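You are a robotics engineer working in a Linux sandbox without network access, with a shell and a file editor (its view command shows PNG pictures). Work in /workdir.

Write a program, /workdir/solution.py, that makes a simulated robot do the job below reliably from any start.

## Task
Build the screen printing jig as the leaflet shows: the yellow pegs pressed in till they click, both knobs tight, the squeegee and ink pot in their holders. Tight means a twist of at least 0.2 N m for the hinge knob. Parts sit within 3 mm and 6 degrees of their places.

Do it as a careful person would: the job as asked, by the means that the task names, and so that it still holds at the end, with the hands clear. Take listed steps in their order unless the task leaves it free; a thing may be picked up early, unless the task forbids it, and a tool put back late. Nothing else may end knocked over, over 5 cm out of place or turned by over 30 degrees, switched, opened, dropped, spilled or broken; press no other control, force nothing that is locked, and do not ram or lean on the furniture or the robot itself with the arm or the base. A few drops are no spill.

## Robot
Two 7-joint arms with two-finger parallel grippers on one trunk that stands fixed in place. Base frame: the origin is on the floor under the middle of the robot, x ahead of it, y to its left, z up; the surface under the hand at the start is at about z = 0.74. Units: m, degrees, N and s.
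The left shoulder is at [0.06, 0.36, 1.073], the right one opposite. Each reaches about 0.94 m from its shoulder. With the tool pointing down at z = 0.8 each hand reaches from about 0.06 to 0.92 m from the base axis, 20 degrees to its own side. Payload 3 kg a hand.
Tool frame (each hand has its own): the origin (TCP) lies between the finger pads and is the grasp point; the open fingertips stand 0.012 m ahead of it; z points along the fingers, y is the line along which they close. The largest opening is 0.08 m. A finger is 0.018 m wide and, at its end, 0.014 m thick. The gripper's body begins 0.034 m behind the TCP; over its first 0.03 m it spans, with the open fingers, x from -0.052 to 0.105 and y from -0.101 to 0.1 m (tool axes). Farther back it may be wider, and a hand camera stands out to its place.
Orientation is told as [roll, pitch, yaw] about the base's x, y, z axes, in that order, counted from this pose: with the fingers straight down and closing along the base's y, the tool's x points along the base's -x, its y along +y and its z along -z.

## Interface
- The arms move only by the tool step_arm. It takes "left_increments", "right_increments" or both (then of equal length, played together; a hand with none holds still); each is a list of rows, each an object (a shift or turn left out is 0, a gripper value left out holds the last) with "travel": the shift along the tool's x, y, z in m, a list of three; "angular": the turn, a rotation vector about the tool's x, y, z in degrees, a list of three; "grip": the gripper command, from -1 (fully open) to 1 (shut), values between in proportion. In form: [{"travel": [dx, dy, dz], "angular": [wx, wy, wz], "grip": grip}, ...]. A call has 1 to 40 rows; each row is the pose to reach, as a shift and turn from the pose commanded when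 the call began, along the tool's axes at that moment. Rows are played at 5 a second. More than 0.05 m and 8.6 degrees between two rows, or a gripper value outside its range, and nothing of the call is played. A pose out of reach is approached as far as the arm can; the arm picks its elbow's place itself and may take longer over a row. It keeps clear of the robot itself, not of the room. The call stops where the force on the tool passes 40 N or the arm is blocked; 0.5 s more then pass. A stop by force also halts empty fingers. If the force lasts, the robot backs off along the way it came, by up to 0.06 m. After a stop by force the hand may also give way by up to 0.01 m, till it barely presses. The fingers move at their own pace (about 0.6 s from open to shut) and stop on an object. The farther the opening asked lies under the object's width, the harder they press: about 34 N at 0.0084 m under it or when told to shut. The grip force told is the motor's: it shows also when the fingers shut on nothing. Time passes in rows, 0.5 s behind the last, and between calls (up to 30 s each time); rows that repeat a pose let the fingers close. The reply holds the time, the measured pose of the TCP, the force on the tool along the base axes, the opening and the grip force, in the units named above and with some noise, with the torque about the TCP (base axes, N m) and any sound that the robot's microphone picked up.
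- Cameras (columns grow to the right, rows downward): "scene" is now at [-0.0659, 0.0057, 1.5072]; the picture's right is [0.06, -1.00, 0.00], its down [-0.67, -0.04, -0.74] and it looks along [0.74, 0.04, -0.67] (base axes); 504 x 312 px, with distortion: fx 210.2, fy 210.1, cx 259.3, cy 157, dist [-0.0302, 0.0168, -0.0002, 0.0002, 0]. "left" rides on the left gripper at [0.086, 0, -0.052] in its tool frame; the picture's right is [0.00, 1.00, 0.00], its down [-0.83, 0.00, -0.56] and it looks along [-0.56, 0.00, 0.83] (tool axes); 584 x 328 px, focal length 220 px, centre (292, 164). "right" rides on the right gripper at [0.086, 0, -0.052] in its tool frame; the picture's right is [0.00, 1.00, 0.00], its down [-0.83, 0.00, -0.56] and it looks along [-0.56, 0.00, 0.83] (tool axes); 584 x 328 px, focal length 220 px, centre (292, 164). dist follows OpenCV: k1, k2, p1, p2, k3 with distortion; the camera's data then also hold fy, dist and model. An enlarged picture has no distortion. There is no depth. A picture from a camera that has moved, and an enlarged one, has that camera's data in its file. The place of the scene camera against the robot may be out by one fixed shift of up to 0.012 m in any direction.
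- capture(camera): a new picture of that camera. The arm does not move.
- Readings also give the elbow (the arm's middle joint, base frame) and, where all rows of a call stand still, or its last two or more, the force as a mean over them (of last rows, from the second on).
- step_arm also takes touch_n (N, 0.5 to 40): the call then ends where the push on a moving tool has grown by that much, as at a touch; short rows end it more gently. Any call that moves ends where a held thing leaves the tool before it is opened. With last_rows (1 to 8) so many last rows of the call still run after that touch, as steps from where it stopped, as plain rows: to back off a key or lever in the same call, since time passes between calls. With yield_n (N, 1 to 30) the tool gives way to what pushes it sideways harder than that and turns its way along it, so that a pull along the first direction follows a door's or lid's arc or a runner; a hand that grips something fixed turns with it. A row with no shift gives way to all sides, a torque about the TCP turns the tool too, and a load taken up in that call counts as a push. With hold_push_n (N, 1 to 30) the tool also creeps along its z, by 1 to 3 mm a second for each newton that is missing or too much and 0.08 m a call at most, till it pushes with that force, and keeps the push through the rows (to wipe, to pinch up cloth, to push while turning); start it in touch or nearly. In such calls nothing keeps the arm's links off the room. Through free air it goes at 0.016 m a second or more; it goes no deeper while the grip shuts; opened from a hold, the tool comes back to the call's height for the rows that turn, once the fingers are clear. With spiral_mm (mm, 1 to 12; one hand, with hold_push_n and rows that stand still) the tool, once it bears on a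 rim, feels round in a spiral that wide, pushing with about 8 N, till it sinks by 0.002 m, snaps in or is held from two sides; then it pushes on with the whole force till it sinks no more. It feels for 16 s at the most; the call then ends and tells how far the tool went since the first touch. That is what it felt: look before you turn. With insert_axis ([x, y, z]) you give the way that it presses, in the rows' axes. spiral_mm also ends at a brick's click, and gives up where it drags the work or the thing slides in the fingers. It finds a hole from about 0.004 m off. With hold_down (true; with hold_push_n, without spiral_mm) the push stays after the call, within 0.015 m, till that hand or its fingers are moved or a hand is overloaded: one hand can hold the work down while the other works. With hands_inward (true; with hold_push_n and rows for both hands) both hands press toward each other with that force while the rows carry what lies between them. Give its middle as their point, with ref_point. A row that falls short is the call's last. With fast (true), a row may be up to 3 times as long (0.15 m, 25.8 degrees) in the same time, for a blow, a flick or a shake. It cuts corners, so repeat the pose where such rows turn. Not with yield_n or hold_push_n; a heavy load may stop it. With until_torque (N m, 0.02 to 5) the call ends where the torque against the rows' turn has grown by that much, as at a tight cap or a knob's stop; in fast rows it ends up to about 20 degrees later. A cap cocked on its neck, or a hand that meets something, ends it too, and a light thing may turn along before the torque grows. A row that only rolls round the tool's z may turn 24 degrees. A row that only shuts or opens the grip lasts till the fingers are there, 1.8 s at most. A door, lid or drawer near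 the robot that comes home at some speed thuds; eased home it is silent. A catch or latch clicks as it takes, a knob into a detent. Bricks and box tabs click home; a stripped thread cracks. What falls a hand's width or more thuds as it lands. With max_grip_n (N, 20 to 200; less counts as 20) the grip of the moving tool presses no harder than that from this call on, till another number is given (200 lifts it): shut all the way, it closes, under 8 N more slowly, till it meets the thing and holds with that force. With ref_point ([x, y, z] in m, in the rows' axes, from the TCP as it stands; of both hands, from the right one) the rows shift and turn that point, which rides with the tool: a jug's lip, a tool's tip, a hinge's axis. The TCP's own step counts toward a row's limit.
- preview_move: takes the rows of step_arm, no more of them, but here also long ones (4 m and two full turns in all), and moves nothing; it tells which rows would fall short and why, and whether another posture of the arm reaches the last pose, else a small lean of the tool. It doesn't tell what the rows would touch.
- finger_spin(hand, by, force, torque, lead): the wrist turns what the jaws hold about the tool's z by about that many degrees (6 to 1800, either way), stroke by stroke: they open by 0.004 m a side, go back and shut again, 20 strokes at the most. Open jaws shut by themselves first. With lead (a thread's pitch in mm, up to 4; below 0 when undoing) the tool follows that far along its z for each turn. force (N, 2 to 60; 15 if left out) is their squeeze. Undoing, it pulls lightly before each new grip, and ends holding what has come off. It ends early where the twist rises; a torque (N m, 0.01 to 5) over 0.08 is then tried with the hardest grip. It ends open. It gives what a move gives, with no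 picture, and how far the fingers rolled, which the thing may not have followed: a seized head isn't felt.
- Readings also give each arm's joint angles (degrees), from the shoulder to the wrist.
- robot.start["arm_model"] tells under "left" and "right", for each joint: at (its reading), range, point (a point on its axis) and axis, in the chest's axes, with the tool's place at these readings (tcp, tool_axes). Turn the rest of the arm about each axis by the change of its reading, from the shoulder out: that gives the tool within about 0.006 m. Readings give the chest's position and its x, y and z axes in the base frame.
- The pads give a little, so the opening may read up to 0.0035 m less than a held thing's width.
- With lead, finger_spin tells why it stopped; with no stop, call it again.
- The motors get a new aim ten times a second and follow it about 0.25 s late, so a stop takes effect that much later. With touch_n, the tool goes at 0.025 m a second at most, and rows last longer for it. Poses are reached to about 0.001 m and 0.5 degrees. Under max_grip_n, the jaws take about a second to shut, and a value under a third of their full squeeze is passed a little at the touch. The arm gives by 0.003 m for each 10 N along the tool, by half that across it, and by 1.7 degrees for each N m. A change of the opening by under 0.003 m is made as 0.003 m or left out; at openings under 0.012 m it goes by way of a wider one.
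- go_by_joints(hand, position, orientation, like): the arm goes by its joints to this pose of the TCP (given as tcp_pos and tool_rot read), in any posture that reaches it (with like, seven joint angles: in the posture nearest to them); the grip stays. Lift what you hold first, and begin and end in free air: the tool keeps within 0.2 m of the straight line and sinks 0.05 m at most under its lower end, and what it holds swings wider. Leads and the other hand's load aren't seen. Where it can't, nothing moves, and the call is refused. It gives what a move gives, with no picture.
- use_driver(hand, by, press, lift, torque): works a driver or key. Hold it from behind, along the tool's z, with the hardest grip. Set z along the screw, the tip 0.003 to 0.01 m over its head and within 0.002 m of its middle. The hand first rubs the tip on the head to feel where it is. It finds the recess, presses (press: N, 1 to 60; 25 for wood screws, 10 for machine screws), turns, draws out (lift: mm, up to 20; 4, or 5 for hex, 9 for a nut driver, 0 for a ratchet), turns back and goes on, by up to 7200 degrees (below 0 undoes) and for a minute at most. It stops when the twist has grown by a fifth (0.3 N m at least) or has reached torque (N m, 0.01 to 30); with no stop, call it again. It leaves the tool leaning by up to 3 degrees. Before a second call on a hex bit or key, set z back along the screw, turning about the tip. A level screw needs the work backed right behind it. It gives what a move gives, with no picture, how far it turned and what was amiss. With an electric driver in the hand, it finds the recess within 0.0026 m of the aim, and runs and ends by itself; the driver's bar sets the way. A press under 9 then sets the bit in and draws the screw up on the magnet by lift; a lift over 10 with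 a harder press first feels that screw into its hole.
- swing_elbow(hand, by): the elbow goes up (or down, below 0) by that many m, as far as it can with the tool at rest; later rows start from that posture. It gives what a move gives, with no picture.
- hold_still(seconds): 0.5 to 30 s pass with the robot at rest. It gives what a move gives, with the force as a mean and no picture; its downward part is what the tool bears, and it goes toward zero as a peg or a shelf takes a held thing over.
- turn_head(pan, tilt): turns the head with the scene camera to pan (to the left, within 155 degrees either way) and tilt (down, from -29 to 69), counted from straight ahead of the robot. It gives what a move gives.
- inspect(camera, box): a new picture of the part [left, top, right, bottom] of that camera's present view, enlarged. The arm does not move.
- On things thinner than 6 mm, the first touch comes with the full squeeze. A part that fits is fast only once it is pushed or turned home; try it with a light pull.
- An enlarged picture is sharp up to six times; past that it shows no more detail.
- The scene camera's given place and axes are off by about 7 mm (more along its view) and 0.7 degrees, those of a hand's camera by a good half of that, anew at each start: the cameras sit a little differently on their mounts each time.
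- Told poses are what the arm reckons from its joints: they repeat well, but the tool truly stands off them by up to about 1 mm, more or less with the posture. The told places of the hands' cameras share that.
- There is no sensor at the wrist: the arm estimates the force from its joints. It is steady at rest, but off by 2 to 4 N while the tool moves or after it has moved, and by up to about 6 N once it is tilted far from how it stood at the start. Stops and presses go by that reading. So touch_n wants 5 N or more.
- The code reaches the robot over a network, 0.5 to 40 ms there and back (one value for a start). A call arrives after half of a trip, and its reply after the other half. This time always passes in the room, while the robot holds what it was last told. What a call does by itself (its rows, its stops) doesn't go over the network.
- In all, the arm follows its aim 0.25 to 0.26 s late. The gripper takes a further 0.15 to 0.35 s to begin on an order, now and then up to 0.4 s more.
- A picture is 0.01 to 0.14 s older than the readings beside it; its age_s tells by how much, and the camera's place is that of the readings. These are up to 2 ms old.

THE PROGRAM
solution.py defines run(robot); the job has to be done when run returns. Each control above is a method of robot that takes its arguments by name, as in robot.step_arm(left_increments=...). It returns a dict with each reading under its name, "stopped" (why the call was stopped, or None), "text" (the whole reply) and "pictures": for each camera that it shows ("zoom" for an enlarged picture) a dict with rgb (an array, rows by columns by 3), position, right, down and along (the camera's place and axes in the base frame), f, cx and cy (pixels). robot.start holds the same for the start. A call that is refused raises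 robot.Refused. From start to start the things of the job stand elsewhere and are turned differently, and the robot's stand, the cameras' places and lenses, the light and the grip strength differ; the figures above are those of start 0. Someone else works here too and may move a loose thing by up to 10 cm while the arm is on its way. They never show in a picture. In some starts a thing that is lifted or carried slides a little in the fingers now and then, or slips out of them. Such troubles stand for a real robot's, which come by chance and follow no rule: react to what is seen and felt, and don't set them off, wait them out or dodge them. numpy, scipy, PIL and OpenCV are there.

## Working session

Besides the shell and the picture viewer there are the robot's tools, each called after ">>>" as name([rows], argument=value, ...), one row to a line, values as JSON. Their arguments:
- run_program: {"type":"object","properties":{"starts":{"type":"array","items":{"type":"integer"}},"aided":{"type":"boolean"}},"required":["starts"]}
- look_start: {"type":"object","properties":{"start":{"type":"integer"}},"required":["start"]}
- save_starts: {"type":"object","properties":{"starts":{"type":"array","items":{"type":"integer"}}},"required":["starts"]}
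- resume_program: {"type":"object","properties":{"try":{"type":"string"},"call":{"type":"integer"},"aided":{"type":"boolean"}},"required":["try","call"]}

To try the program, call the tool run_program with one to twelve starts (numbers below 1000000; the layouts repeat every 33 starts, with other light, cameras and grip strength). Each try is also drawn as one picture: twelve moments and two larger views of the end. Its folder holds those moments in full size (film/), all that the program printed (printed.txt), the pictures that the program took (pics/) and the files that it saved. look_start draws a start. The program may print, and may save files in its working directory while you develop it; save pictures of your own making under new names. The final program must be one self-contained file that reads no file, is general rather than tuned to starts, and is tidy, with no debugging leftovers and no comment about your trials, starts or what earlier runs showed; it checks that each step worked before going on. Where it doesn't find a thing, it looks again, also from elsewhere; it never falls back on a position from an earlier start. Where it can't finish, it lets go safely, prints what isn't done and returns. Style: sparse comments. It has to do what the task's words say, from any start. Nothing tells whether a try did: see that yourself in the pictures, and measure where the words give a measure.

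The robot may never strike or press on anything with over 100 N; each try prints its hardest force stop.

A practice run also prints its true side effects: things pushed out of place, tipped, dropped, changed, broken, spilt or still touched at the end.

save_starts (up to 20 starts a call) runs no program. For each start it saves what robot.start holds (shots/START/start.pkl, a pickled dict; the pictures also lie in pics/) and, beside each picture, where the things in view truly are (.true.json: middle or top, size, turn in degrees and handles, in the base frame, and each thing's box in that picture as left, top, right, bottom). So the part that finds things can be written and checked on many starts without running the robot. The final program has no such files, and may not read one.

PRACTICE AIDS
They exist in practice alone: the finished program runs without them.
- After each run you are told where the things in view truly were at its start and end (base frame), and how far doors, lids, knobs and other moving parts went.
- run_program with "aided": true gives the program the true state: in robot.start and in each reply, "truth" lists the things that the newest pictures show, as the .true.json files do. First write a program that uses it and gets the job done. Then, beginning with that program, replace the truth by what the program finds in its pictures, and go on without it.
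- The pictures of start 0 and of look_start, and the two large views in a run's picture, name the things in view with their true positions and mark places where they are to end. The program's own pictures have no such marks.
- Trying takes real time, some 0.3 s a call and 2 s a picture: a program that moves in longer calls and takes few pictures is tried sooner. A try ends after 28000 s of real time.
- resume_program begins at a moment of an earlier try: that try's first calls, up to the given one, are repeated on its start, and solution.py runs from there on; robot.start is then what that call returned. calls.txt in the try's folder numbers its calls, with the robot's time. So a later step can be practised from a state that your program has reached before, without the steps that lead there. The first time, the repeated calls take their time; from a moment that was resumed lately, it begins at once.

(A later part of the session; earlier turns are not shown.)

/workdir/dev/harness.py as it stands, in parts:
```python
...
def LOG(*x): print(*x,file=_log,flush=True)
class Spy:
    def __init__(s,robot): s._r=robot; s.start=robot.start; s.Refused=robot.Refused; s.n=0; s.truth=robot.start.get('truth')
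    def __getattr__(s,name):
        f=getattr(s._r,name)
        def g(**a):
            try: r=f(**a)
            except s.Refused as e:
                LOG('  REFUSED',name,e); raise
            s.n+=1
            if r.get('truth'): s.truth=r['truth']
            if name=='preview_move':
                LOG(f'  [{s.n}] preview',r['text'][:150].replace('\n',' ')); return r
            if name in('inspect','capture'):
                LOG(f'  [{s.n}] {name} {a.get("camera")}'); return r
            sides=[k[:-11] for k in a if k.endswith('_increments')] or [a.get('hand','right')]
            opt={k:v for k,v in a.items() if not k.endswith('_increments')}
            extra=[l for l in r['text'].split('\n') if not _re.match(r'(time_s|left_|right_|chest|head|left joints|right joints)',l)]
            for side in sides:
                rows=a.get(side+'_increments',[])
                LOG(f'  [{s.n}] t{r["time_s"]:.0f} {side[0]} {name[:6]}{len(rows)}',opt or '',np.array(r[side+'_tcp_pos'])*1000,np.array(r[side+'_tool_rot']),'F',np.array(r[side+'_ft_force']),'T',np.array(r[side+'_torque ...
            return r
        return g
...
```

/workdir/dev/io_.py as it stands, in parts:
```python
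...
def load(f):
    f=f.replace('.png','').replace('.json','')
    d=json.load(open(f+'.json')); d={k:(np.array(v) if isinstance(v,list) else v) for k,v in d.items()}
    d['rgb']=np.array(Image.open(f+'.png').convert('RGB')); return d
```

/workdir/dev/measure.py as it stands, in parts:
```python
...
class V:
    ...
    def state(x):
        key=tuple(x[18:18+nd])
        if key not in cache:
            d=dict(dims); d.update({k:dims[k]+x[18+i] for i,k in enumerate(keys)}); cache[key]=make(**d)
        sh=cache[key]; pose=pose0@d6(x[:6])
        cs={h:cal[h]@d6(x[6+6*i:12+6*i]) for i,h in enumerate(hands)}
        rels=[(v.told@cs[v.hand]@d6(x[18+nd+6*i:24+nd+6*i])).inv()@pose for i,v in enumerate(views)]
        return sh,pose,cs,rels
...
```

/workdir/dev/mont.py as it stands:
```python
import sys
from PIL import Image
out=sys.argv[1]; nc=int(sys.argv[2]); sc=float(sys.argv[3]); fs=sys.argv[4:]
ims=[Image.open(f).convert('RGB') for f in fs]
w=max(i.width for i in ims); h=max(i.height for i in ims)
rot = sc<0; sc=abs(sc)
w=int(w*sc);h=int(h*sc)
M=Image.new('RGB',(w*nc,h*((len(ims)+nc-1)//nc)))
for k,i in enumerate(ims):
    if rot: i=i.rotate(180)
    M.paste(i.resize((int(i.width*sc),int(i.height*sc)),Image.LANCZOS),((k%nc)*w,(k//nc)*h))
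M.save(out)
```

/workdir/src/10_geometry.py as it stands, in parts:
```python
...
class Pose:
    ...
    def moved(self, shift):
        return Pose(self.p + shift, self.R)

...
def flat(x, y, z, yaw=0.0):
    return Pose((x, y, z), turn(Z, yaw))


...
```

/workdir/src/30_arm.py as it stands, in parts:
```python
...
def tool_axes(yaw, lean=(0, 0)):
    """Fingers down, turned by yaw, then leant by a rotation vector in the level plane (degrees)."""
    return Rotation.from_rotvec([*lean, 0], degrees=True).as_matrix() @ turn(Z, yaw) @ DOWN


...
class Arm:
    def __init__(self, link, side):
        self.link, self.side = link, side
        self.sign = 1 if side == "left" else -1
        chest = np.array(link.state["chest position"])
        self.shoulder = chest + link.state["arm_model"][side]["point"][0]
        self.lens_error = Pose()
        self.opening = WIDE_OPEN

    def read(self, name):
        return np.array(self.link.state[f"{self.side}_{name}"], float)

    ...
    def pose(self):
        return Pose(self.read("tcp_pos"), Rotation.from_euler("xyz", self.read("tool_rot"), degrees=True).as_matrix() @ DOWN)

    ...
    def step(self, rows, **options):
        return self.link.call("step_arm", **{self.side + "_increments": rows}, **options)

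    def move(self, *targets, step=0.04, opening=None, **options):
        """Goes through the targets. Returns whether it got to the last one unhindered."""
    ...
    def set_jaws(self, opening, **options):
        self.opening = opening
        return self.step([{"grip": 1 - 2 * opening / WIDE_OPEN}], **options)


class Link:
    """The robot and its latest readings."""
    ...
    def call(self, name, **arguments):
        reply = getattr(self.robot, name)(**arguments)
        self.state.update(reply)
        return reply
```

```bash
cd /workdir && cut -c1-330 runs/008_start0/log.txt | grep -v inspect | sed -n '1,200p' | awk 'NR>38 || /cmd/' | head -100
```

```text
cmd [0.2 0.  0. ] meas [ 0.2 -0.2  0.4] [0. 0. 0.]
cmd [0.4 0.  0. ] meas [ 0.2 -0.2  0.4] [0. 0. 0.]
cmd [0.6 0.  0. ] meas [ 0.2 -0.2  0.4] [0. 0. 0.]
cmd [0.8 0.  0. ] meas [ 0.2 -0.2  0.4] [0. 0. 0.]
cmd [1. 0. 0.] meas [ 1.1 -0.3  0.7] [0. 0. 0.]
cmd [1.2 0.  0. ] meas [ 1.1 -0.4  0.7] [0. 0. 0.]
cmd [1.4 0.  0. ] meas [ 1.1 -0.4  0.7] [0. 0. 0.]
cmd [1.6 0.  0. ] meas [ 1.1 -0.4  0.7] [0. 0. 0.]
cmd [6.9 0.  0. ] meas [ 6.2 -0.4  0.4] [0. 0. 0.]
cmd [1.8 0.  0. ] meas [ 1.5 -0.1  0.5] [0. 0. 0.]
cmd [6.9 3.3 2.2] meas [6.8 3.4 2.6] [0. 0. 0.]
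cmd [ 1.6  0.2 -0.2] meas [ 1.5 -0.5  0.1] [0. 0. 0.]
cmd [6.7 3.5 2. ] meas [7.  3.6 2.3] [0. 0. 0.]
cmd [ 1.4  0.4 -0.4] meas [ 1.4  0.1 -0.3] [0. 0. 0.]
cmd [21.5  0.7 -0.2] meas [21.5  0.4  0.6] [0. 0. 0.]
cmd [1.2 1.  0. ] meas [1.1 0.8 0.9] [0.  0.1 0. ]
cmd [21.3  1.3  0.2] meas [21.2  1.1  0.7] [0. 0. 0.]
cmd [1.  1.6 0.4] meas [0.8 1.6 0.6] [0. 0. 0.]
  [21] t23 r step_a6 {'touch_n': 8} [746.9  50.6 769. ] [ 0.3 -0.1  0.4] F [-0.9  0.7 -0.3] T [-0.28 -0.17  0.09] w29.6 g0 
  [22] t24 r step_a1  [747.1  49.8 768.6] [0.2 0.  0.4] F [-1.8 -2.  -0.7] T [-0.27 -0.15  0.09] w7.8 g34 
  [23] t27 r step_a13  [688.3  50.8 768.9] [ 0.1  0.  -0.1] F [-0.6 -1.8  0.1] T [ 0.05 -0.08  0.03] w0.0 g27 stopped in row 13 (right hand): the held thing left the tool; the commanded pose is now the measured one
  [24] t28 r step_a1  [688.2  50.3 768.8] [ 0.   0.  -0.1] F [-0.7 -1.6 -2. ] T [-0.01 -0.07  0.03] w29.9 g0 
  [25] t30 r step_a4  [688.5  50.8 918.8] [ 0.   0.  -0.1] F [-0.9 -1.2 -2. ] T [ 0.02 -0.12  0.08] w29.9 g0 
{'name': 'printing jig base', 'centre': [0.695, 0.049, 0.771], 'size': [0.23, 0.24, 0.063], 'yaw': -90.0, 'tilt': 0, 'foot_top_z': [0.74, 0.803]}
  [27] t32 r step_a6  [ 730.7 -144.1  855.1] [0.2 0.  0. ] F [-0.6  0.1 -1.5] T [-0.14 -0.06 -0.09] w29.9 g0 
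  [28] t35 r step_a9 {'touch_n': 8} [ 731.2 -144.2  774.7] [ 0.   0.  -0.1] F [-1.8 -0.3 -1.1] T [-0.13 -0.08  0.  ] w29.9 g0 
  [29] t36 r step_a1  [ 731.2 -144.1  774.7] [ 0.   0.  -0.1] F [-1.7 -0.1 -1.1] T [-0.15 -0.07 -0.01] w12.6 g34 
  [30] t39 r step_a7 {'touch_n': 25} [ 730.9 -144.1  834.9] [ 0.   0.  -0.1] F [-1.8 -1.  -1. ] T [ 0.   -0.24 -0.19] w12.6 g35 
  [31] t41 r step_a7  [631.3  85.3 817.9] [-0.2 -0.1  0.2] F [-2.3 -1.  -1.7] T [-0.01 -0.37 -0.07] w12.6 g34 
  [32] t43 r step_a4  [631.9  85.9 783.5] [ 0.  -0.1  0.2] F [-1.2 -2.4 -1.9] T [ 0.15 -0.1   0.05] w12.6 g34 
  [34] t45 r step_a17 {'touch_n': 6} [632.1  85.  777. ] [-0.1 -0.1 -0.3] F [-1.4 -1.3 -0.2] T [-0.01 -0.12  0.06] w12.6 g34 stopped in row 11 (right hand): the force on the tool changed by as much as was asked; the commanded pose now lies on the row's line, as far along as the tool got
  [36] t55 r step_a5 {'hold_push_n': 28, 'spiral_mm': 4} [633.2  85.  770.1] [-0.4  0.1 -0.1] F [-2.4 -1.  -1.4] T [-0.13 -0.32  0.1 ] w12.6 g34 the right tool went since the first touch: [0.0011, 0.0, -0.0062] | heard: snap | stopped in row 5 (right hand): it sank and bears again, or is held from two sides; the commanded pose i
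  [38] t56 r step_a1  [633.2  85.1 770.1] [-0.4  0.1 -0.1] F [-2.5 -0.7 -0.5] T [-0.11 -0.29  0.1 ] w30.6 g0 
  [39] t57 r step_a2  [634.   84.8 849. ] [-0.4  0.1 -0.1] F [-1.3 -1.9 -1.8] T [0.05 0.02 0.01] w30.6 g0 
  [40] t60 r step_a12  [ 626.8 -356.5  862.6] [ 0.2  0.  25. ] F [-2.3 -1.1 -2.5] T [-0.07 -0.16 -0.05] w36.4 g0 
  [41] t64 r step_a11 {'touch_n': 8} [ 627.3 -355.6  761.7] [ 0.1  0.1 24.9] F [-0.7 -0.6 -0.1] T [-0.04  0.02  0.04] w36.4 g0 
  [42] t65 r step_a1  [ 627.3 -355.6  761.7] [-0.4  0.2 24.9] F [-1.1 -0.6 -0.6] T [-0.06 -0.02  0.05] w21.1 g34 
  [43] t67 r step_a5  [ 626.2 -356.5  860.8] [ 0.1  0.1 24.9] F [-3.  -0.7 -2.6] T [-0.05 -0.19 -0.07] w21.1 g34 
  [44] t69 r step_a9  [769.1 -34.4 841.9] [ 0.1 -0.1  0.2] F [-2.8 -1.7 -2. ] T [ 0.1  -0.28 -0.07] w21.1 g33 
  [45] t71 r step_a3  [770.9 -37.1 820.7] [ 0.1 -0.1  0.2] F [-1.3 -1.  -2.1] T [-0.07 -0.17  0.06] w21.1 g34 
target [770.  -36.  820.5]
  [47] t73 r step_a25 {'touch_n': 6} [770.3 -36.5 806.6] [ 0.1 -0.1  0.2] F [ 0.  -1.5 -1.7] T [ 0.04 -0.06  0.13] w21.1 g34 stopped in row 9 (right hand): the force on the tool changed by as much as was asked; the commanded pose now lies on the row's line, as far along as the tool got
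  [49] t94 r step_a5 {'hold_push_n': 8, 'spiral_mm': 3} [766.9 -39.1 768. ] [-0.1  0.2 -0.7] F [-5.5 -0.5  9.9] T [-0.21 -0.28 -0.05] w21.1 g34 the right tool went since the first touch: [-0.0038, -0.0028, -0.0007]
  [50] t95 r step_a2 {'touch_n': 8} [766.5 -39.1 768. ] [ 0.   0.1 -0.7] F [-1.5 -0.5  3.5] T [-0.02 -0.32 -0.01] w21.1 g34 
  [51] t96 r step_a1  [766.5 -39.1 768.1] [-0.1  0.3 -0.7] F [-1.7 -1.8 -0.8] T [-0.02 -0.2  -0.01] w36.0 g0 
  [52] t97 r step_a2  [765.8 -39.9 845.2] [-0.1  0.3 -0.8] F [-1.4  0.  -1.4] T [-0.19 -0.07 -0.11] w36.0 g0 
  [53] t99 r step_a7  [ 628.9 -251.1  869. ] [ 0.1  0.  -3.8] F [-0.8 -1.3 -1.1] T [0.07 0.04 0.02] w36.0 g0 
  [54] t104 r step_a11 {'touch_n': 8} [ 629.7 -250.5  768. ] [ 0.   0.2 -4.3] F [-2.3 -1.6 -0.7] T [ 0.07 -0.21  0.02] w36.0 g0 
  [55] t105 r step_a1  [ 629.7 -250.6  767.9] [ 0.   0.1 -4.3] F [-2.5 -1.6 -0.7] T [ 0.04 -0.23  0.01] w21.8 g35 
  [56] t107 r step_a6  [ 628.8 -250.8  867.5] [ 0.   0.  -3.8] F [-1.3 -0.5 -0.5] T [-0.1  -0.1  -0.08] w21.8 g34 
  [57] t109 r step_a7  [770.5 -35.7 846.7] [-0.3  0.  -0.3] F [ 0.2 -0.8 -2.4] T [ 0.01  0.03 -0.02] w21.8 g34 
  [58] t110 r step_a2  [770.1 -36.7 827. ] [-0.2  0.   0.2] F [-2.2 -0.9 -1.5] T [-0.02 -0.1   0.05] w21.8 g34 
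target [770. -36. 827.]
  [60] t111 r step_a21 {'touch_n': 6} [770.8 -36.3 822.8] [ 0.3 -0.2  0.2] F [-1.6  0.2  0.1] T [-0.14 -0.12  0.05] w21.8 g34 stopped in row 6 (right hand): the force on the tool changed by as much as was asked; the commanded pose now lies on the row's line, as far along as the tool got
  [62] t119 r step_a5 {'hold_push_n': 8, 'spiral_mm': 3} [767.3 -38.2 782.8] [ 0.1  0.6 -0.9] F [-1.3 -0.9 -1.6] T [-0.02 -0.1   0.04] w21.8 g33 the right tool went since the first touch: [-0.0034, -0.0023, -0.0397] | stopped in row 5 (right hand): it sank and bears again, or is held from two sides; the commanded pose is now the
  [63] t120 r step_a2 {'touch_n': 8} [767.1 -38.7 785.6] [ 0.1  0.6 -0.9] F [-1.2 -1.5 -2. ] T [ 0.05 -0.06 -0.04] w21.8 g35 
  [64] t121 r step_a1  [767.2 -38.7 785.7] [ 0.1  0.6 -0.9] F [-1.2 -1.5 -1.3] T [ 0.06 -0.07 -0.02] w36.0 g0 
  [65] t122 r step_a2  [766.7 -38.9 865.4] [ 0.1  0.6 -0.9] F [-2.1 -1.7 -3.2] T [ 0.08 -0.14 -0.06] w36.0 g0 
  [66] t123 r step_a6  [ 633.  -197.8  867.8] [ 0.2  0.  -4.3] F [-0.4 -1.1  0.2] T [ 0.05 -0.1   0.02] w36.0 g0 
  [67] t128 r step_a11 {'touch_n': 8} [ 633.6 -197.8  767.8] [ 0.1  0.1 -3.8] F [-1.2 -1.4  0.2] T [ 0.03 -0.07  0.02] w36.0 g0 
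  [68] t129 r step_a1  [ 633.6 -197.8  767.8] [ 0.1  0.1 -3.8] F [-1.1 -1.4  0.1] T [ 0.04 -0.06  0.01] w21.4 g34 
  [69] t131 r step_a5  [ 632.7 -197.8  867.6] [-0.4  0.  -3.7] F [-0.9 -1.5 -2.7] T [ 0.1   0.02 -0.15] w21.4 g34 
  [70] t132 r step_a6  [770.5 -36.6 838.1] [0. 0. 0.] F [-0.7 -1.6 -3.3] T [ 0.03  0.   -0.12] w21.4 g34 
  [71] t134 r step_a2  [770.4 -35.3 819. ] [ 0.   0.  -0.1] F [-0.9 -0.1 -1.6] T [-0.08 -0.14 -0.05] w21.4 g34 
target [770.  -36.  818.5]
  [73] t135 r step_a10 {'touch_n': 6} [771.  -35.7 814.4] [ 0.1 -0.5 -0.1] F [-1.4 -0.9 -0.9] T [-0.01 -0.12 -0.06] w21.4 g34 stopped in row 6 (right hand): the force on the tool changed by as much as was asked; the commanded pose now lies on the row's line, as far along as the tool got
  [75] t142 r step_a5 {'hold_push_n': 8, 'spiral_mm': 3} [767.6 -38.1 797.2] [ 0.   0.6 -0.5] F [-1.5 -1.4  0.8] T [-0.06 -0.09  0.07] w21.4 g34 the right tool went since the first touch: [-0.0031, -0.0023, -0.0175] | stopped in row 5 (right hand): it sank and bears again, or is held from two sides; the commanded pose is now the
  [76] t142 r step_a2 {'touch_n': 8} [767.5 -38.1 799.2] [ 0.   0.6 -0.6] F [-3.  -1.2 -0.8] T [-0.02 -0.24  0.  ] w21.4 g34 
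  [77] t144 r step_a1  [767.5 -38.1 799.2] [ 0.   0.6 -0.6] F [-3.  -1.2  0. ] T [-0.03 -0.25  0.01] w36.4 g0 
  [78] t145 r step_a2  [767.8 -38.4 879.3] [ 0.   0.6 -0.6] F [-0.6 -1.5 -1.5] T [-0.02 -0.03 -0.06] w36.4 g0 
{'name': 'hinge knob', 'centre': [0.634, 0.295, 0.757], 'size': [0.027, 0.027, 0.019], 'yaw': -89.0, 'tilt': 0, 'foot_top_z': [0.748, 0.767]}
  [80] t146 r step_a9  [695.2 136.9 872.5] [-0.1  0.2 -0.2] F [-3.1 -1.4 -1.7] T [ 0.02 -0.26 -0.15] w45.2 g0 right hand out of reach, approached as far as the arm can: row 5 (row 5: the arm is stretched; short by 0.011 m and 0.0 degrees)
  [81] t148 r step_a20 {'touch_n': 8} [691.3 143.1 867.1] [ 0.   0.1 -0.2] F [-1.2  0.  -2.1] T [-0.13 -0.12 -0.13] w45.2 g0 right hand out of reach, approached as far as the arm can: row 2 (row 2: the arm is stretched; short by 0.011 m and 0.0 degrees)
  [82] t149 r step_a1  [691.4 143.  867. ] [ 0.   0.1 -0.2] F [-1.3  0.  -2.2] T [-0.13 -0.11 -0.13] w0.0 g27 
  [83] t150 r step_a9  [688.2 146.5 866.5] [ 0.   0.1 -0.2] F [-1.6 -1.6 -0.5] T [ 0.04 -0.1  -0.03] w0.0 g26 right hand out of reach, approached as far as the arm can: row 1 (row 1: the arm is stretched; short by 0.014 m and 0.0 degrees)
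  [84] t152 r step_a6  [791.6 -35.7 851.4] [ 0.2  0.2 -0.1] F [-1.6 -0.7 -1.8] T [-0.05 -0.13 -0.02] w0.0 g27 
  [85] t153 r step_a3  [792.7 -35.9 827. ] [ 0.   0.1 -0.2] F [-1.5 -1.3 -1.2] T [-0.04 -0.03  0.01] w0.0 g27 
  [87] t157 r step_a20 {'touch_n': 6} [792.  -36.2 815.2] [ 0.  -0.1  0.2] F [-2.  -2.  -0.9] T [ 0.14 -0.12  0.06] w0.0 g26 stopped in row 16 (right hand): the force on the tool changed by as much as was asked; the commanded pose now lies on the row's line, as far along as the tool got
  [89] t167 r step_a5 {'hold_push_n': 6, 'spiral_mm': 3} [783.1 -38.2 815. ] [-0.1 -0.5  0.1] F [-1.8 -5.6  6. ] T [ 0.07 -0.27  0.02] w0.0 g27 the right tool went since the first touch: [-0.0091, -0.002, 0.0]
  [91] t168 r step_a6 {'hold_push_n': 5, 'until_torque': 0.2} [782.2 -35.1 815.1] [  0.1   0.2 -40.1] F [-0.7  0.2  4.9] T [-0.09 -0.12 -0.1 ] w0.0 g26 
  [92] t171 r step_a6 {'hold_push_n': 5, 'until_torque': 0.2} [782.2 -34.9 815.1] [  0.    0.  -79.7] F [-2.1  1.4  6.9] T [-0.03 -0.26 -0.06] w0.0 g26 
  [93] t177 r step_a21 {'hold_push_n': 5, 'until_torque': 0.2} [781.6 -36.8 815.1] [-0.3  0.4 76.1] F [-2.5 -1.7  4.6] T [-0.34 -0.17  0.04] w0.0 g26 
  [94] t184 r step_a21 {'hold_push_n': 5, 'until_torque': 0.2} [781.3 -34.5 815.3] [  -0.4   -0.2 -127.1] F [-5.5 -5.5  3. ] T [ 0.09 -0.28 -0.02] w0.0 g26 
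  [95] t184 r step_a1 {'hold_push_n': 5, 'until_torque': 0.2} [781.8 -34.8 815.2] [  -0.1    0.2 -119.4] F [-8.9 -4.4  8.8] T [-0.17 -0.09 -0.03] w0.0 g27 
  [97] t186 r finger0 {'hand': 'right', 'by': 360, 'lead': 1, 'torque': 0.3} [781.2 -34.8 816.2] [  -0.1    0.4 -119.5] F [-2.  -0.9 -1. ] T [-0.02 -0.13  0.02] w0.0 g27 fingers rolled: 0.0 | strokes: 0 | stopped: the jaws are shut, and hold nothing
  [99] t189 r finger0 {'hand': 'right', 'by': 360, 'lead': 1, 'torque': 0.3} [781.2 -34.8 816.2] [  -0.1    0.4 -119.5] F [-2.  -0.8 -1. ] T [-0.03 -0.12  0.03] w0.0 g26 fingers rolled: 0.0 | strokes: 0 | stopped: the jaws are shut, and hold nothing
  [101] t191 r finger0 {'hand': 'right', 'by': 360, 'lead': 1, 'torque': 0.3} [781.2 -34.8 816.2] [  -0.1    0.4 -119.5] F [-2.  -0.7 -1. ] T [-0.04 -0.13  0.03] w0.0 g26 fingers rolled: 0.0 | strokes: 0 | stopped: the jaws are shut, and hold nothing
  [103] t193 r finger0 {'hand': 'right', 'by': 360, 'lead': 1, 'torque': 0.3} [781.2 -34.8 816.2] [  -0.1    0.4 -119.5] F [-1.9 -0.8 -1. ] T [-0.03 -0.13  0.01] w0.0 g26 fingers rolled: 0.0 | strokes: 0 | stopped: the jaws are shut, and hold nothing
  [105] t194 r step_a2  [781.  -34.9 896.2] [  -0.1    0.4 -119.5] F [-1.4 -1.  -0.1] T [-0.01 -0.16 -0.05] w0.0 g26 
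real time 287.37130999565125
```

```bash
cd /workdir && P=runs/008_start0/pics && python dev/mont.py /tmp/m1.png 3 -0.85 $P/0{33,35,37,46,48,59,72,79,86}_zoom.png; tail -5 runs/008_start0/calls.txt
```

```text
101 190.7 s finger_spin
102 190.7 s inspect
103 192.8 s finger_spin
104 192.8 s inspect
105 193.9 s step_armTraceback (most recent call last):
  File "/workdir/dev/mont.py", line 4, in <module>
    ims=[Image.open(f).convert('RGB') for f in fs]
         ~~~~~~~~~~^^^
    fp = builtins.open(filename, "rb")
FileNotFoundError: [Errno 2] No such file or directory: 'runs/008_start0/pics/033_zoom.png'
```

View /tmp/m1.png

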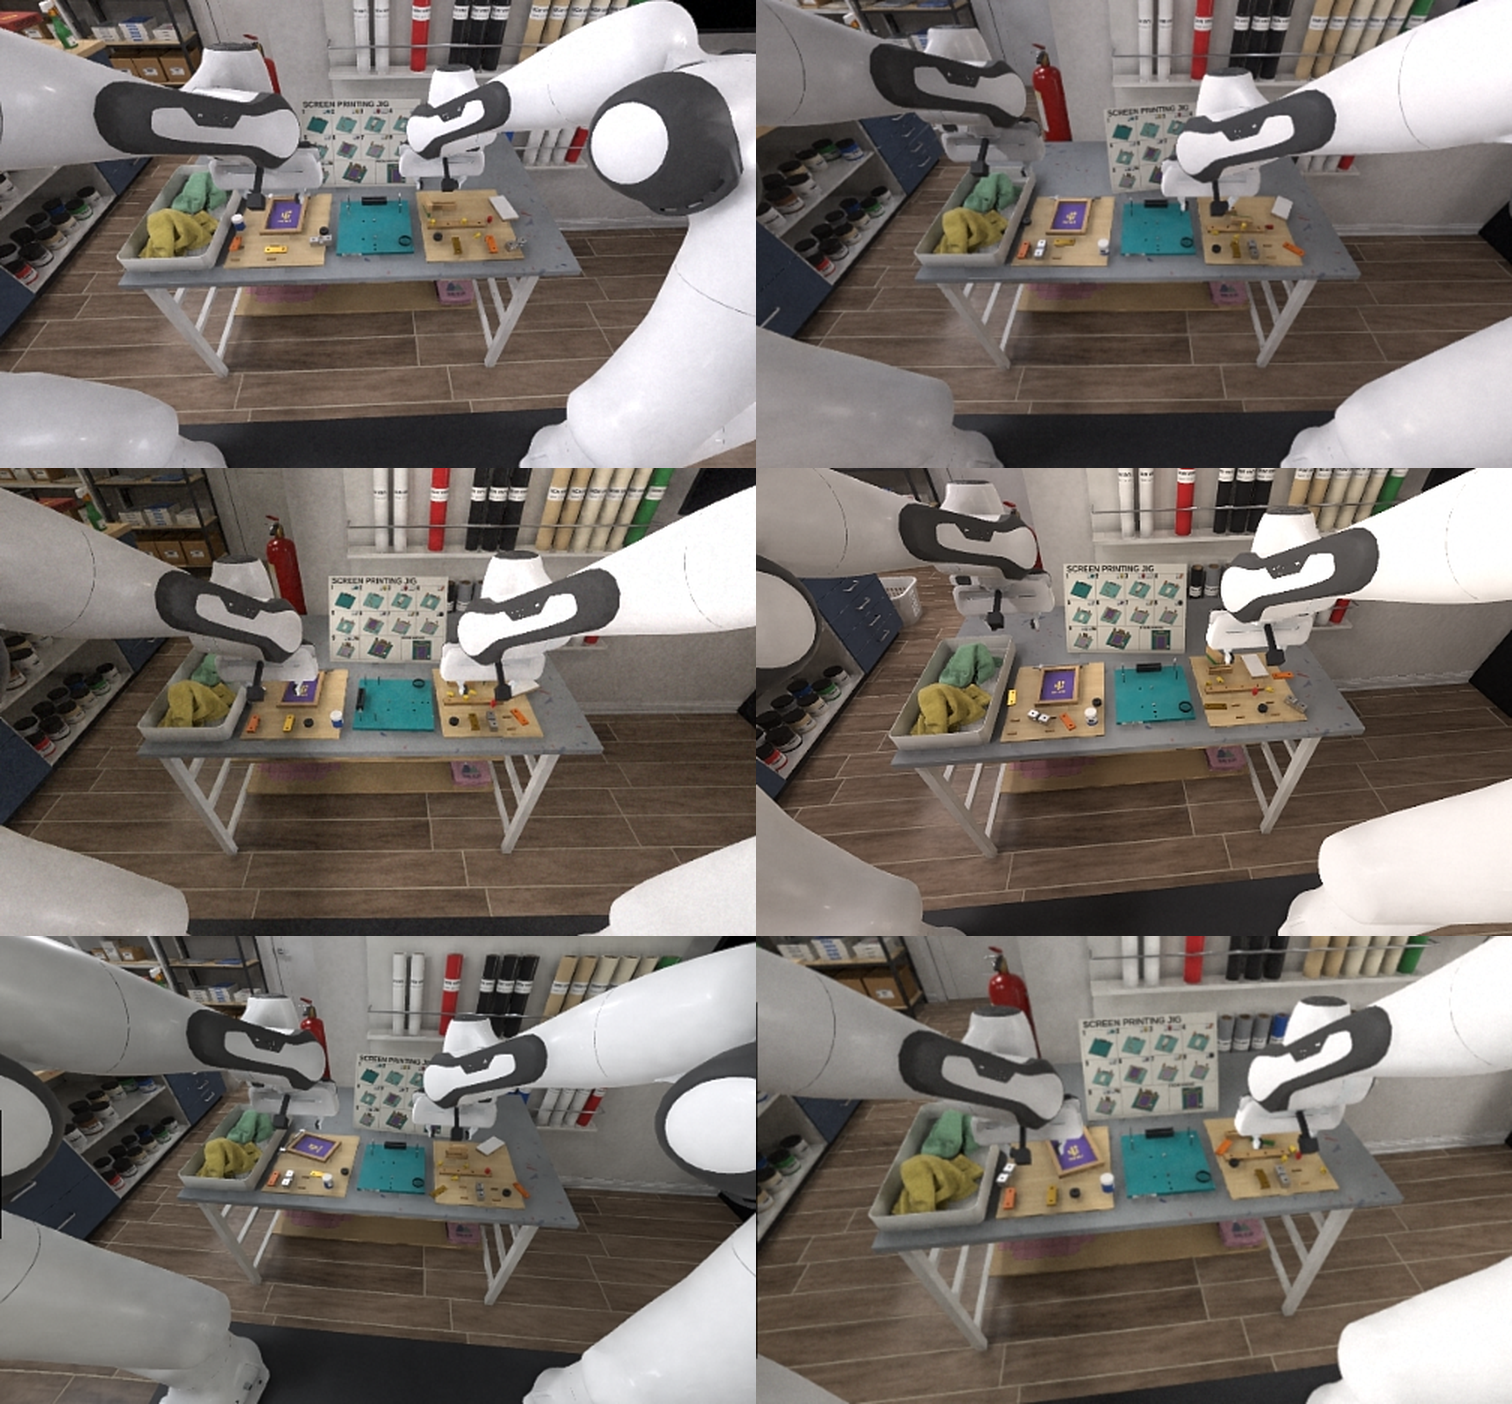

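```bash
cd /workdir && P=runs/008_start0/pics && ls $P/*zoom.png | tr '\n' ' ' && python dev/mont.py /tmp/m3.png 3 -0.8 $(ls $P/*zoom.png | sed -n '2,4p;5,7p;9p;11,12p')
```

```text
runs/008_start0/pics/031_zoom.png runs/008_start0/pics/040_zoom.png runs/008_start0/pics/042_zoom.png runs/008_start0/pics/045_zoom.png runs/008_start0/pics/057_zoom.png runs/008_start0/pics/059_zoom.png runs/008_start0/pics/073_zoom.png runs/008_start0/pics/076_zoom.png runs/008_start0/pics/089_zoom.png runs/008_start0/pics/092_zoom.png runs/008_start0/pics/098_zoom.png runs/008_start0/pics/106_zoom.png runs/008_start0/pics/108_zoom.png runs/008_start0/pics/111_zoom.png runs/008_start0/pics/118_zoom.png runs/008_start0/pics/121_zoom.png runs/008_start0/pics/123_zoom.png runs/008_start0/pics/125_zoom.png runs/008_start0/pics/127_zoom.png 
```

View /tmp/m3.png

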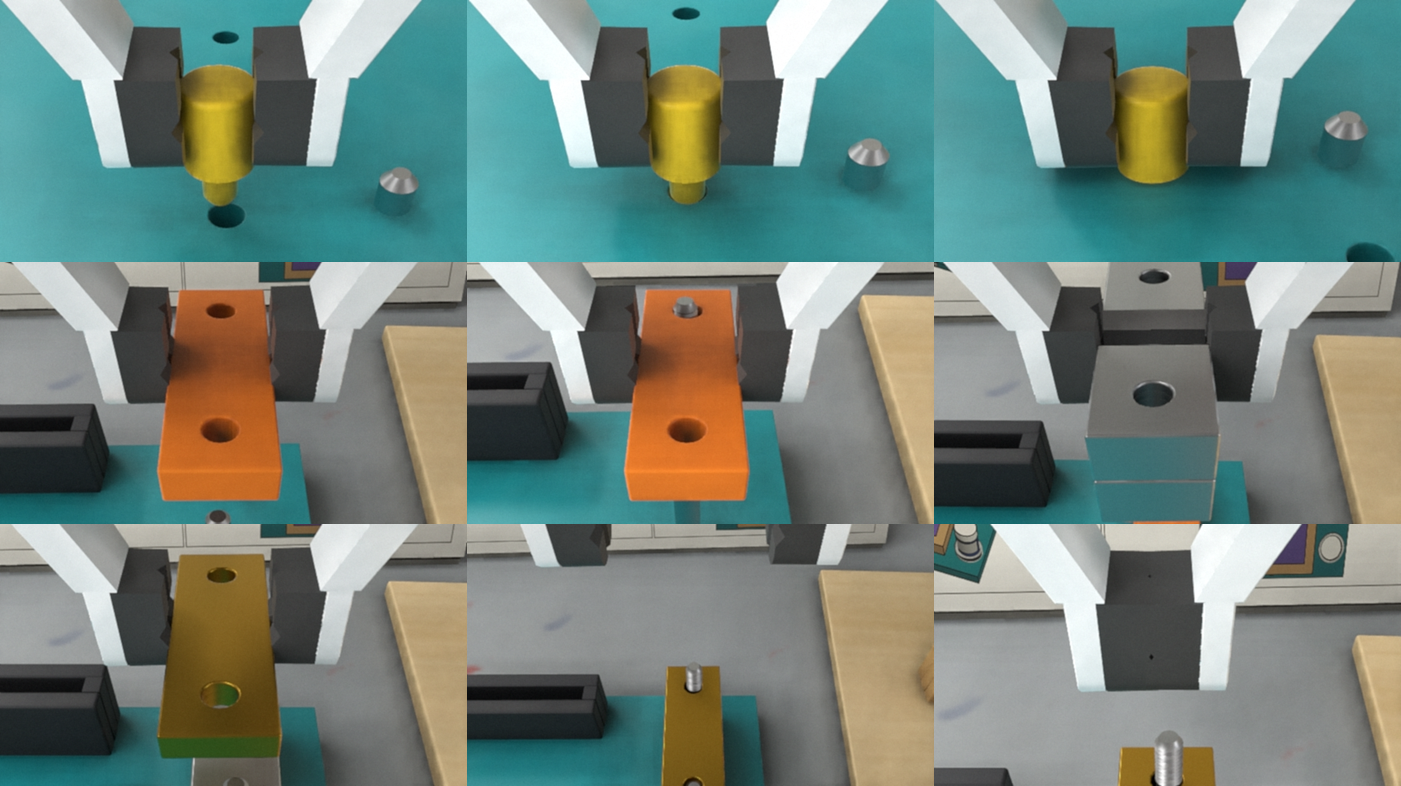

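```bash
cd /workdir && python - <<'EOF'
s=open('dev/harness.py').read()
s=s.replace("            try: r=f(**a)\n","            t0=_time.time()\n            try: r=f(**a)\n").replace("            s.n+=1\n","            s.n+=1; dt=_time.time()-t0\n")
s=s.replace("{name} {a.get(\"camera\")}'","{name} {a.get(\"camera\")} ({dt:.1f})'").replace("t{r[\"time_s\"]:.0f} ","t{r[\"time_s\"]:.0f}({dt:.1f}) ")
s=s.replace("' | '.join(extra))","_short(' | '.join(extra)))")
s=s.replace("class Spy:","""def _short(t):
    for a,b in (('the force on the tool changed by as much as was asked','TOUCH'),("; the commanded pose now lies on the row's line, as far along as the tool got",'~line'),('; the commanded pose is now the measured one','~meas'),(' (right hand)',''),(' (left hand)',''),('tool went since the first touch','went'),('it sank and bears again, or is held from two sides','SANK')): t=t.replace(a,b)
    return t
class Spy:""")
open('dev/harness.py','w').write(s)
s=open('src/30_arm.py').read()
s=s.replace('self.shoulder = chest + link.state["arm_model"][side]["point"][0]','self.shoulder = chest + [0.06, 0.36 * self.sign, 0]')
open('src/30_arm.py','w').write(s)
EOF
cat > dev/t3.py <<'EOF'

def run(robot):
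    L=Link(robot); a=Arm(L,'right'); b=Arm(L,'left')
    def zoom(): robot.inspect(camera='right',box=[292-97,260-55,292+97,260+55])
    a.move(Pose([0.7,-0.13,0.95],tool_axes(0))); robot.inspect(camera='right',box=[0,0,584,328])
    def thing(name,near):
        return min((t for t in robot.truth if name in t['name']),key=lambda t:np.linalg.norm(np.array(t['centre'][:2])-near))
    t=thing('knob',[0.64,-0.13]); LOG(t); bottom=t['centre'][2]-0.0095
    k=thing('keeper',[0.77,-0.04]); LOG(k)
    g=Pose([*t['centre'][:2],bottom+0.019],tool_axes(0))
    a.move(g.moved([0,0,0.1]),opening=0.045); a.move(g.moved([0,0,0.01])); a.move(g,step=0.01,touch_n=8); a.set_jaws(0)
    a.move(g.moved([0,0,0.1]),step=0.02)
    H=Pose([k['centre'][0]+0.022,k['centre'][1]-0.0004,0.755+0.048+0.019],tool_axes(60))
    a.move(H.moved([0,0,0.03])); a.move(H.moved([0,0,0.004]),step=0.01)
    zoom()
    a.move(H.moved([0,0,-0.014]),step=0.001,touch_n=6)
    zoom()
    for k in range(4):
        a.step([{'angular':[0,0,i*10]} for i in range(1,5)],hold_push_n=5,until_torque=0.2)
    zoom()
    a.set_jaws(0.04); zoom()
    for k in range(5):
        L.call('finger_spin',hand='right',by=720,lead=1,torque=0.3)
        zoom()
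    a.move(a.pose.moved([0,0,0.08]))
    robot.inspect(camera='right',box=[0,0,584,328]); LOG(thing('knob',[0.79,-0.04]))
    t=thing('base',[0.7,0]); LOG(t)
    jig=flat(t['centre'][0],t['centre'][1],0.755,t['yaw']+90)
    g=Pose(jig@[0.015,0,0.0130],tool_axes(90))
    a.move(g.moved([0,0,0.08]),opening=0.03); a.move(g,step=0.01,touch_n=8); a.set_jaws(0)
    a.move(g.moved([-0.02,0,0]),step=0.005);a.move(g.moved([-0.04,0,0]),step=0.005); a.set_jaws(0.03); a.move(a.pose.moved([0,0,0.15]))
    robot.inspect(camera='right',box=[0,0,584,328]); t=thing('base',[0.7,0]); LOG(t)
    jig=flat(t['centre'][0],t['centre'][1],0.755,t['yaw']+90)
    g=Pose(jig@[-0.14,0,0.002],tool_axes(0))
    a.move(g.moved([0,0,0.08]),opening=0.08); a.move(g,step=0.01,touch_n=8)
    a.move(g.moved([0.04,0,0]),step=0.005);a.move(g.moved([0.09,0,0]),step=0.005); a.move(a.pose.moved([-0.01,0,0]),a.pose.moved([-0.01,0,0.15]))
EOF
cat src/10_geometry.py src/30_arm.py dev/t3.py dev/harness.py > solution.py
```

```text
(no output)
```

>>> resume_program(try="runs/008_start0", call=78, aided=true)

```text
start 0: the program ran to its end; ended at 214 s after 45 calls; force stops 0; side effects: none; picture: runs/009_start0/film.png
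truly, at the start (base frame, m): printing jig base middle [0.732, 0.05, 0.771], turned -90.0 degrees; screen bumper middle [0.697, -0.305, 0.761], turned 44.0 degrees; tag platen middle [0.837, -0.389, 0.755], turned -44.0 degrees; hinge shim middle [0.667, 0.469, 0.758], turned 94.0 degrees; hinge block middle [0.632, 0.407, 0.759], turned -89.0 degrees; keeper plate middle [0.633, 0.354, 0.759], turned -89.0 degrees; hinge shim middle [0.627, -0.356, 0.752], turned 115.0 degrees; hinge block middle [0.629, -0.251, 0.759], turned -94.0 degrees; keeper plate middle [0.633, -0.198, 0.759], turned -94.0 degrees; tag screen middle [0.873, 0.39, 0.756], turned -173.0 degrees; tag squeegee middle [0.858, -0.257, 0.757], turned 60.0 degrees; sealed ink pot middle [0.635, 0.235, 0.77], turned -89.0 degrees; register peg middle [0.731, -0.144, 0.763], turned -94.0 degrees; register peg middle [0.691, -0.2, 0.755], turned -155.0 degrees; register peg middle [0.767, -0.225, 0.755], turned 49.0 degrees; hinge knob middle [0.634, 0.295, 0.757], turned -89.0 degrees
truly, at the end (base frame, m): printing jig base middle [0.743, 0.041, 0.771], turned -89.0 degrees; screen bumper middle [0.697, -0.305, 0.761], turned 44.0 degrees; tag platen middle [0.837, -0.389, 0.755], turned -44.0 degrees; hinge shim middle [0.667, 0.469, 0.758], turned 94.0 degrees; hinge block middle [0.632, 0.407, 0.759], turned -89.0 degrees; keeper plate middle [0.633, 0.354, 0.759], turned -89.0 degrees; hinge shim middle [0.818, -0.043, 0.759], turned 92.0 degrees; hinge block middle [0.818, -0.043, 0.774], turned -90.0 degrees; keeper plate middle [0.818, -0.043, 0.788], turned -89.0 degrees; tag screen middle [0.873, 0.39, 0.756], turned -173.0 degrees; tag squeegee middle [0.858, -0.257, 0.757],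 turned 60.0 degrees; sealed ink pot middle [0.635, 0.235, 0.77], turned -89.0 degrees; register peg middle [0.68, 0.077, 0.759], turned -93.0 degrees; register peg middle [0.691, -0.2, 0.755], turned -155.0 degrees; register peg middle [0.767, -0.225, 0.755], turned 49.0 degrees; hinge knob middle [0.634, 0.295, 0.757], turned -89.0 degrees
```

```bash
cd /workdir; cut -c1-300 runs/009_start0/log.txt; python dev/mont.py /tmp/m3.png 3 -0.8 $(ls runs/009_start0/pics/*zoom.png | sed -n '2,10p')
```

```text
  [1] t147(1.6) r step_a4  [ 700.5 -128.5  948.6] [ 0.1  0.3 -0.1] F [-3.5 -1.9 -0.7] T [ 0.01 -0.3  -0.14] w36.4 g0 
  [2] inspect right (0.4)
{'name': 'hinge knob', 'centre': [0.634, 0.295, 0.757], 'size': [0.027, 0.027, 0.019], 'yaw': -89.0, 'tilt': 0, 'foot_top_z': [0.748, 0.767]}
{'name': 'keeper plate', 'centre': [0.766, -0.038, 0.788], 'size': [0.022, 0.066, 0.006], 'yaw': -91.0, 'tilt': 0, 'foot_top_z': [0.785, 0.791]}
  [3] t151(3.5) r step_a11  [651.8 170.3 890.6] [-0.1  0.   0.4] F [-2.6 -2.3 -2.1] T [ 0.12 -0.25 -0.18] w45.2 g0 right hand out of reach, approached as far as the arm can: row 8 (row 8: the arm would meet the other arm; short by 0.01 m and 0.0 degrees)
  [4] t153(1.3) r step_a5  [653.  168.  891.8] [-0.1 -0.1  0.3] F [-2.8  0.  -0.9] T [-0.16 -0.19 -0.22] w45.2 g0 right hand out of reach, approached as far as the arm can: row 1 (row 1: the arm would meet the other arm; short by 0.034 m and 0.0 degrees)
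  [5] t153(0.7) r step_a18 {'touch_n': 8} [652.7 168.3 891.5] [-0.1 -0.1  0.3] F [-2.6  0.2 -1. ] T [-0.2  -0.17 -0.22] w45.2 g0 right hand out of reach, approached as far as the arm can: row 1 (row 1: the arm would meet the other arm; short by 0.01 m and 0.0 degrees)
  [6] t155(1.3) r step_a1  [652.7 168.2 891.5] [-0.1 -0.1  0.3] F [-2.6  0.3 -1. ] T [-0.2  -0.18 -0.2 ] w0.0 g27 
  [7] t156(0.6) r step_a7  [652.7 168.2 891.5] [-0.1 -0.1  0.3] F [-2.6  0.3 -1.1] T [-0.18 -0.17 -0.21] w0.0 g27 right hand out of reach, approached as far as the arm can: row 1 (row 1: the arm would meet the other arm; short by 0.019 m and 0.0 degrees)
  [8] t158(1.6) r step_a8  [787.  -38.9 851.7] [ 0.4 -0.2 60.1] F [-1.3 -0.8 -0.4] T [-0.09 -0.04 -0.05] w0.0 g27 
  [9] t159(0.8) r step_a3  [788.1 -38.1 826.1] [-0.4  0.1 59.9] F [-2.3 -1.1 -2.2] T [ 0.05 -0.2   0.08] w0.0 g26 
  [10] inspect right (0.7)
  [11] t163(3.9) r step_a19 {'touch_n': 6} [788.1 -38.2 815.2] [-0.4  0.1 59.9] F [-1.  -0.1 -1. ] T [-0.05 -0.06  0.03] w0.0 g26 stopped in row 16: TOUCH~line
  [12] inspect right (0.5)
  [13] t164(2.5) r step_a4 {'hold_push_n': 5, 'until_torque': 0.2} [789.3 -39.2 815.3] [-0.1  0.  19.6] F [-1.8 -0.9  5.8] T [ 0.06 -0.09  0.01] w0.0 g27 
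  [14] t166(2.7) r step_a4 {'hold_push_n': 5, 'until_torque': 0.2} [789.3 -39.1 815.3] [ -0.1  -0.4 -20.5] F [-1.9 -2.8  3.2] T [ 0.01 -0.08 -0.02] w0.0 g26 
  [15] t167(2.6) r step_a4 {'hold_push_n': 5, 'until_torque': 0.2} [789.2 -38.7 815.3] [  0.3  -0.1 -60.2] F [-3.7 -3.5  4.9] T [ 0.06 -0.2  -0.03] w0.0 g27 
  [16] t169(2.5) r step_a4 {'hold_push_n': 5, 'until_torque': 0.2} [789.3 -40.1 803.3] [  -0.1    0.3 -100.4] F [ 0.7 -2.  -2.4] T [0.01 0.15 0.03] w0.0 g26 
  [17] inspect right (0.6)
  [18] t170(1.0) r step_a1  [788.3 -38.3 804.3] [   0.1   -0.2 -100.2] F [ 0.3  0.2 -0.3] T [-0.17  0.03 -0.03] w40.1 g0 
  [19] inspect right (0.5)
  [20] t174(2.6) r finger0 {'hand': 'right', 'by': 720, 'lead': 1, 'torque': 0.3} [788.3 -38.3 804.2] [   0.1   -0.2 -100.2] F [ 0.3  0.2 -0.4] T [-0.16  0.03 -0.02] w0.0 g24 fingers rolled: 0.0 | strokes: 0 | stopped: the jaws are shut, and hold nothing
  [21] inspect right (0.5)
  [22] t176(1.6) r finger0 {'hand': 'right', 'by': 720, 'lead': 1, 'torque': 0.3} [788.3 -38.3 804.2] [   0.1   -0.2 -100.2] F [ 0.2  0.3 -0.4] T [-0.16  0.02 -0.02] w0.0 g24 fingers rolled: 0.0 | strokes: 0 | stopped: the jaws are shut, and hold nothing
  [23] inspect right (0.3)
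  [24] t178(1.5) r finger0 {'hand': 'right', 'by': 720, 'lead': 1, 'torque': 0.3} [788.3 -38.3 804.2] [   0.1   -0.2 -100.2] F [ 0.3  0.3 -0.4] T [-0.17  0.02 -0.03] w0.0 g24 fingers rolled: 0.0 | strokes: 0 | stopped: the jaws are shut, and hold nothing
  [25] inspect right (0.4)
  [26] t180(1.6) r finger0 {'hand': 'right', 'by': 720, 'lead': 1, 'torque': 0.3} [788.3 -38.4 804.2] [   0.1   -0.2 -100.2] F [ 0.3  0.2 -0.3] T [-0.15  0.04 -0.02] w0.0 g24 fingers rolled: 0.0 | strokes: 0 | stopped: the jaws are shut, and hold nothing
  [27] inspect right (0.7)
  [28] t182(1.6) r finger0 {'hand': 'right', 'by': 720, 'lead': 1, 'torque': 0.3} [788.3 -38.3 804.2] [   0.1   -0.2 -100.2] F [ 0.3  0.2 -0.4] T [-0.16  0.02 -0.03] w0.0 g24 fingers rolled: 0.0 | strokes: 0 | stopped: the jaws are shut, and hold nothing
  [29] inspect right (0.5)
  [30] t183(0.8) r step_a2  [788.6 -39.  883.8] [   0.1   -0.2 -100.2] F [-1.5 -0.9 -1.5] T [ 0.06 -0.19  0.12] w0.0 g24 
  [31] inspect right (0.5)
{'name': 'hinge knob', 'centre': [0.634, 0.295, 0.757], 'size': [0.027, 0.027, 0.019], 'yaw': -89.0, 'tilt': 0, 'foot_top_z': [0.748, 0.767]}
{'name': 'printing jig base', 'centre': [0.701, 0.028, 0.771], 'size': [0.23, 0.24, 0.063], 'yaw': -96.0, 'tilt': 0, 'foot_top_z': [0.74, 0.803]}
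  [32] t188(3.4) r step_a21  [729.8  14.6 855.3] [-0.2  0.  53.4] F [-1.5 -0.8 -1.3] T [ 0.08 -0.2  -0.05] w29.9 g0 
  [33] t189(1.1) r step_a5  [716.1  25.4 848.8] [ 0.  -0.1 90.1] F [-4.4 -1.5 -1.2] T [ 0.18 -0.41 -0.09] w29.9 g0 
  [34] t193(3.0) r step_a9 {'touch_n': 8} [715.5  27.4 767.6] [ 0.  -0.1 89.9] F [-2.1  0.5 -1.6] T [-0.1  -0.15  0.08] w29.9 g0 
  [35] t194(2.3) r step_a1  [715.6  27.1 767.4] [ 0.  -0.1 89.9] F [-2.1  0.1 -1.7] T [-0.09 -0.21  0.09] w7.8 g34 
  [36] t195(4.0) r step_a4  [699.4  25.1 767.4] [-0.3 -0.2 89.9] F [ 7.3  0.4 -0.2] T [ 0.07 -0.2   0.02] w7.8 g34 
  [37] t197(5.2) r step_a5  [676.3  25.9 767.5] [ 0.2  0.5 89.9] F [ 8.3 -0.9 -0.9] T [ 0.11 -0.16  0.07] w7.8 g34 
  [38] t198(2.4) r step_a1  [676.3  25.9 767.5] [ 0.2  0.5 90. ] F [-2.1 -0.9 -0.9] T [ 0.11 -0.08  0.06] w29.6 g0 
  [39] t200(1.0) r step_a4  [673.4  27.3 918.5] [ 0.4  0.  90. ] F [-0.6 -1.8 -1.5] T [ 0.06 -0.01 -0.01] w29.6 g0 
  [40] inspect right (0.6)
{'name': 'printing jig base', 'centre': [0.661, 0.027, 0.771], 'size': [0.23, 0.24, 0.063], 'yaw': -96.0, 'tilt': 0, 'foot_top_z': [0.74, 0.803]}
  [41] t203(2.4) r step_a13  [521.9  41.  836.9] [-0.2  0.  -0.2] F [-2.3 -1.6 -1.6] T [ 0.11 -0.22  0.01] w79.9 g0 
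  [42] t207(2.8) r step_a8 {'touch_n': 8} [521.3  40.9 757.2] [-0.2  0.1  0.1] F [-2.4 -1.2 -1.4] T [ 0.04 -0.24  0.13] w79.9 g0 
  [43] t209(5.2) r step_a9  [555.3  42.1 757.2] [-0.5  0.2 -1.2] F [-20.2  -5.4   4.4] T [-0.21 -0.27 -0.91] w79.9 g0 
  [44] t212(8.5) r step_a12  [613.9  44.1 756.8] [0.3 0.  0.7] F [-12.7  -1.2   1.3] T [-0.33  0.05 -0.37] w79.9 g0 
  [45] t214(1.6) r step_a5  [607.   41.5 906.5] [ 0.5 -0.4  1.3] F [-1.1 -1.5 -2.5] T [ 0.03 -0.13  0.12] w79.9 g0 
real time 85.42246770858765
```

```bash
cd /workdir && grep -n -i "knob" dev/m_parts*.py | cut -c1-250; python - <<'EOF'
import json
for c in ('scene','left','right'):
    d=json.load(open(f'/workdir/shots/0/pics/000_{c}.true.json'))
    d=d if isinstance(d,list) else d['things']
    print(c,len(d),[t['centre'] for t in d if 'knob' in t['name']])
EOF
```

```text
dev/m_parts.py:23:def knob(r,h0,h1,r2,hr):
dev/m_parts.py:25:print('knob'); solve(vs('168 171 175'),knob,dict(r=13.3,h0=6,h1=19,r2=7,hr=3),flat(.662,-.128,.748),cal,out='/tmp/6.png',show=(0,1),posesig=(5,5,.3,.5,.5,.01),**kw)
scene 16 [[0.634, 0.295, 0.757]]
left 16 [[0.634, 0.295, 0.757]]
right 16 [[0.634, 0.295, 0.757]]
```

```bash
cd /workdir && python - <<'EOF'
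s=open('dev/t3.py').read()
s=s.replace("t=thing('knob',[0.64,-0.13]); LOG(t);","t={'centre':[0.662,-0.128,0.758]};")
s=s[:s.index("    robot.inspect(camera='right',box=[0,0,584,328]); LOG(thing('knob'")]
open('dev/t3.py','w').write(s)
EOF
cat src/10_geometry.py src/30_arm.py dev/t3.py dev/harness.py > solution.py
```

```text
(no output)
```

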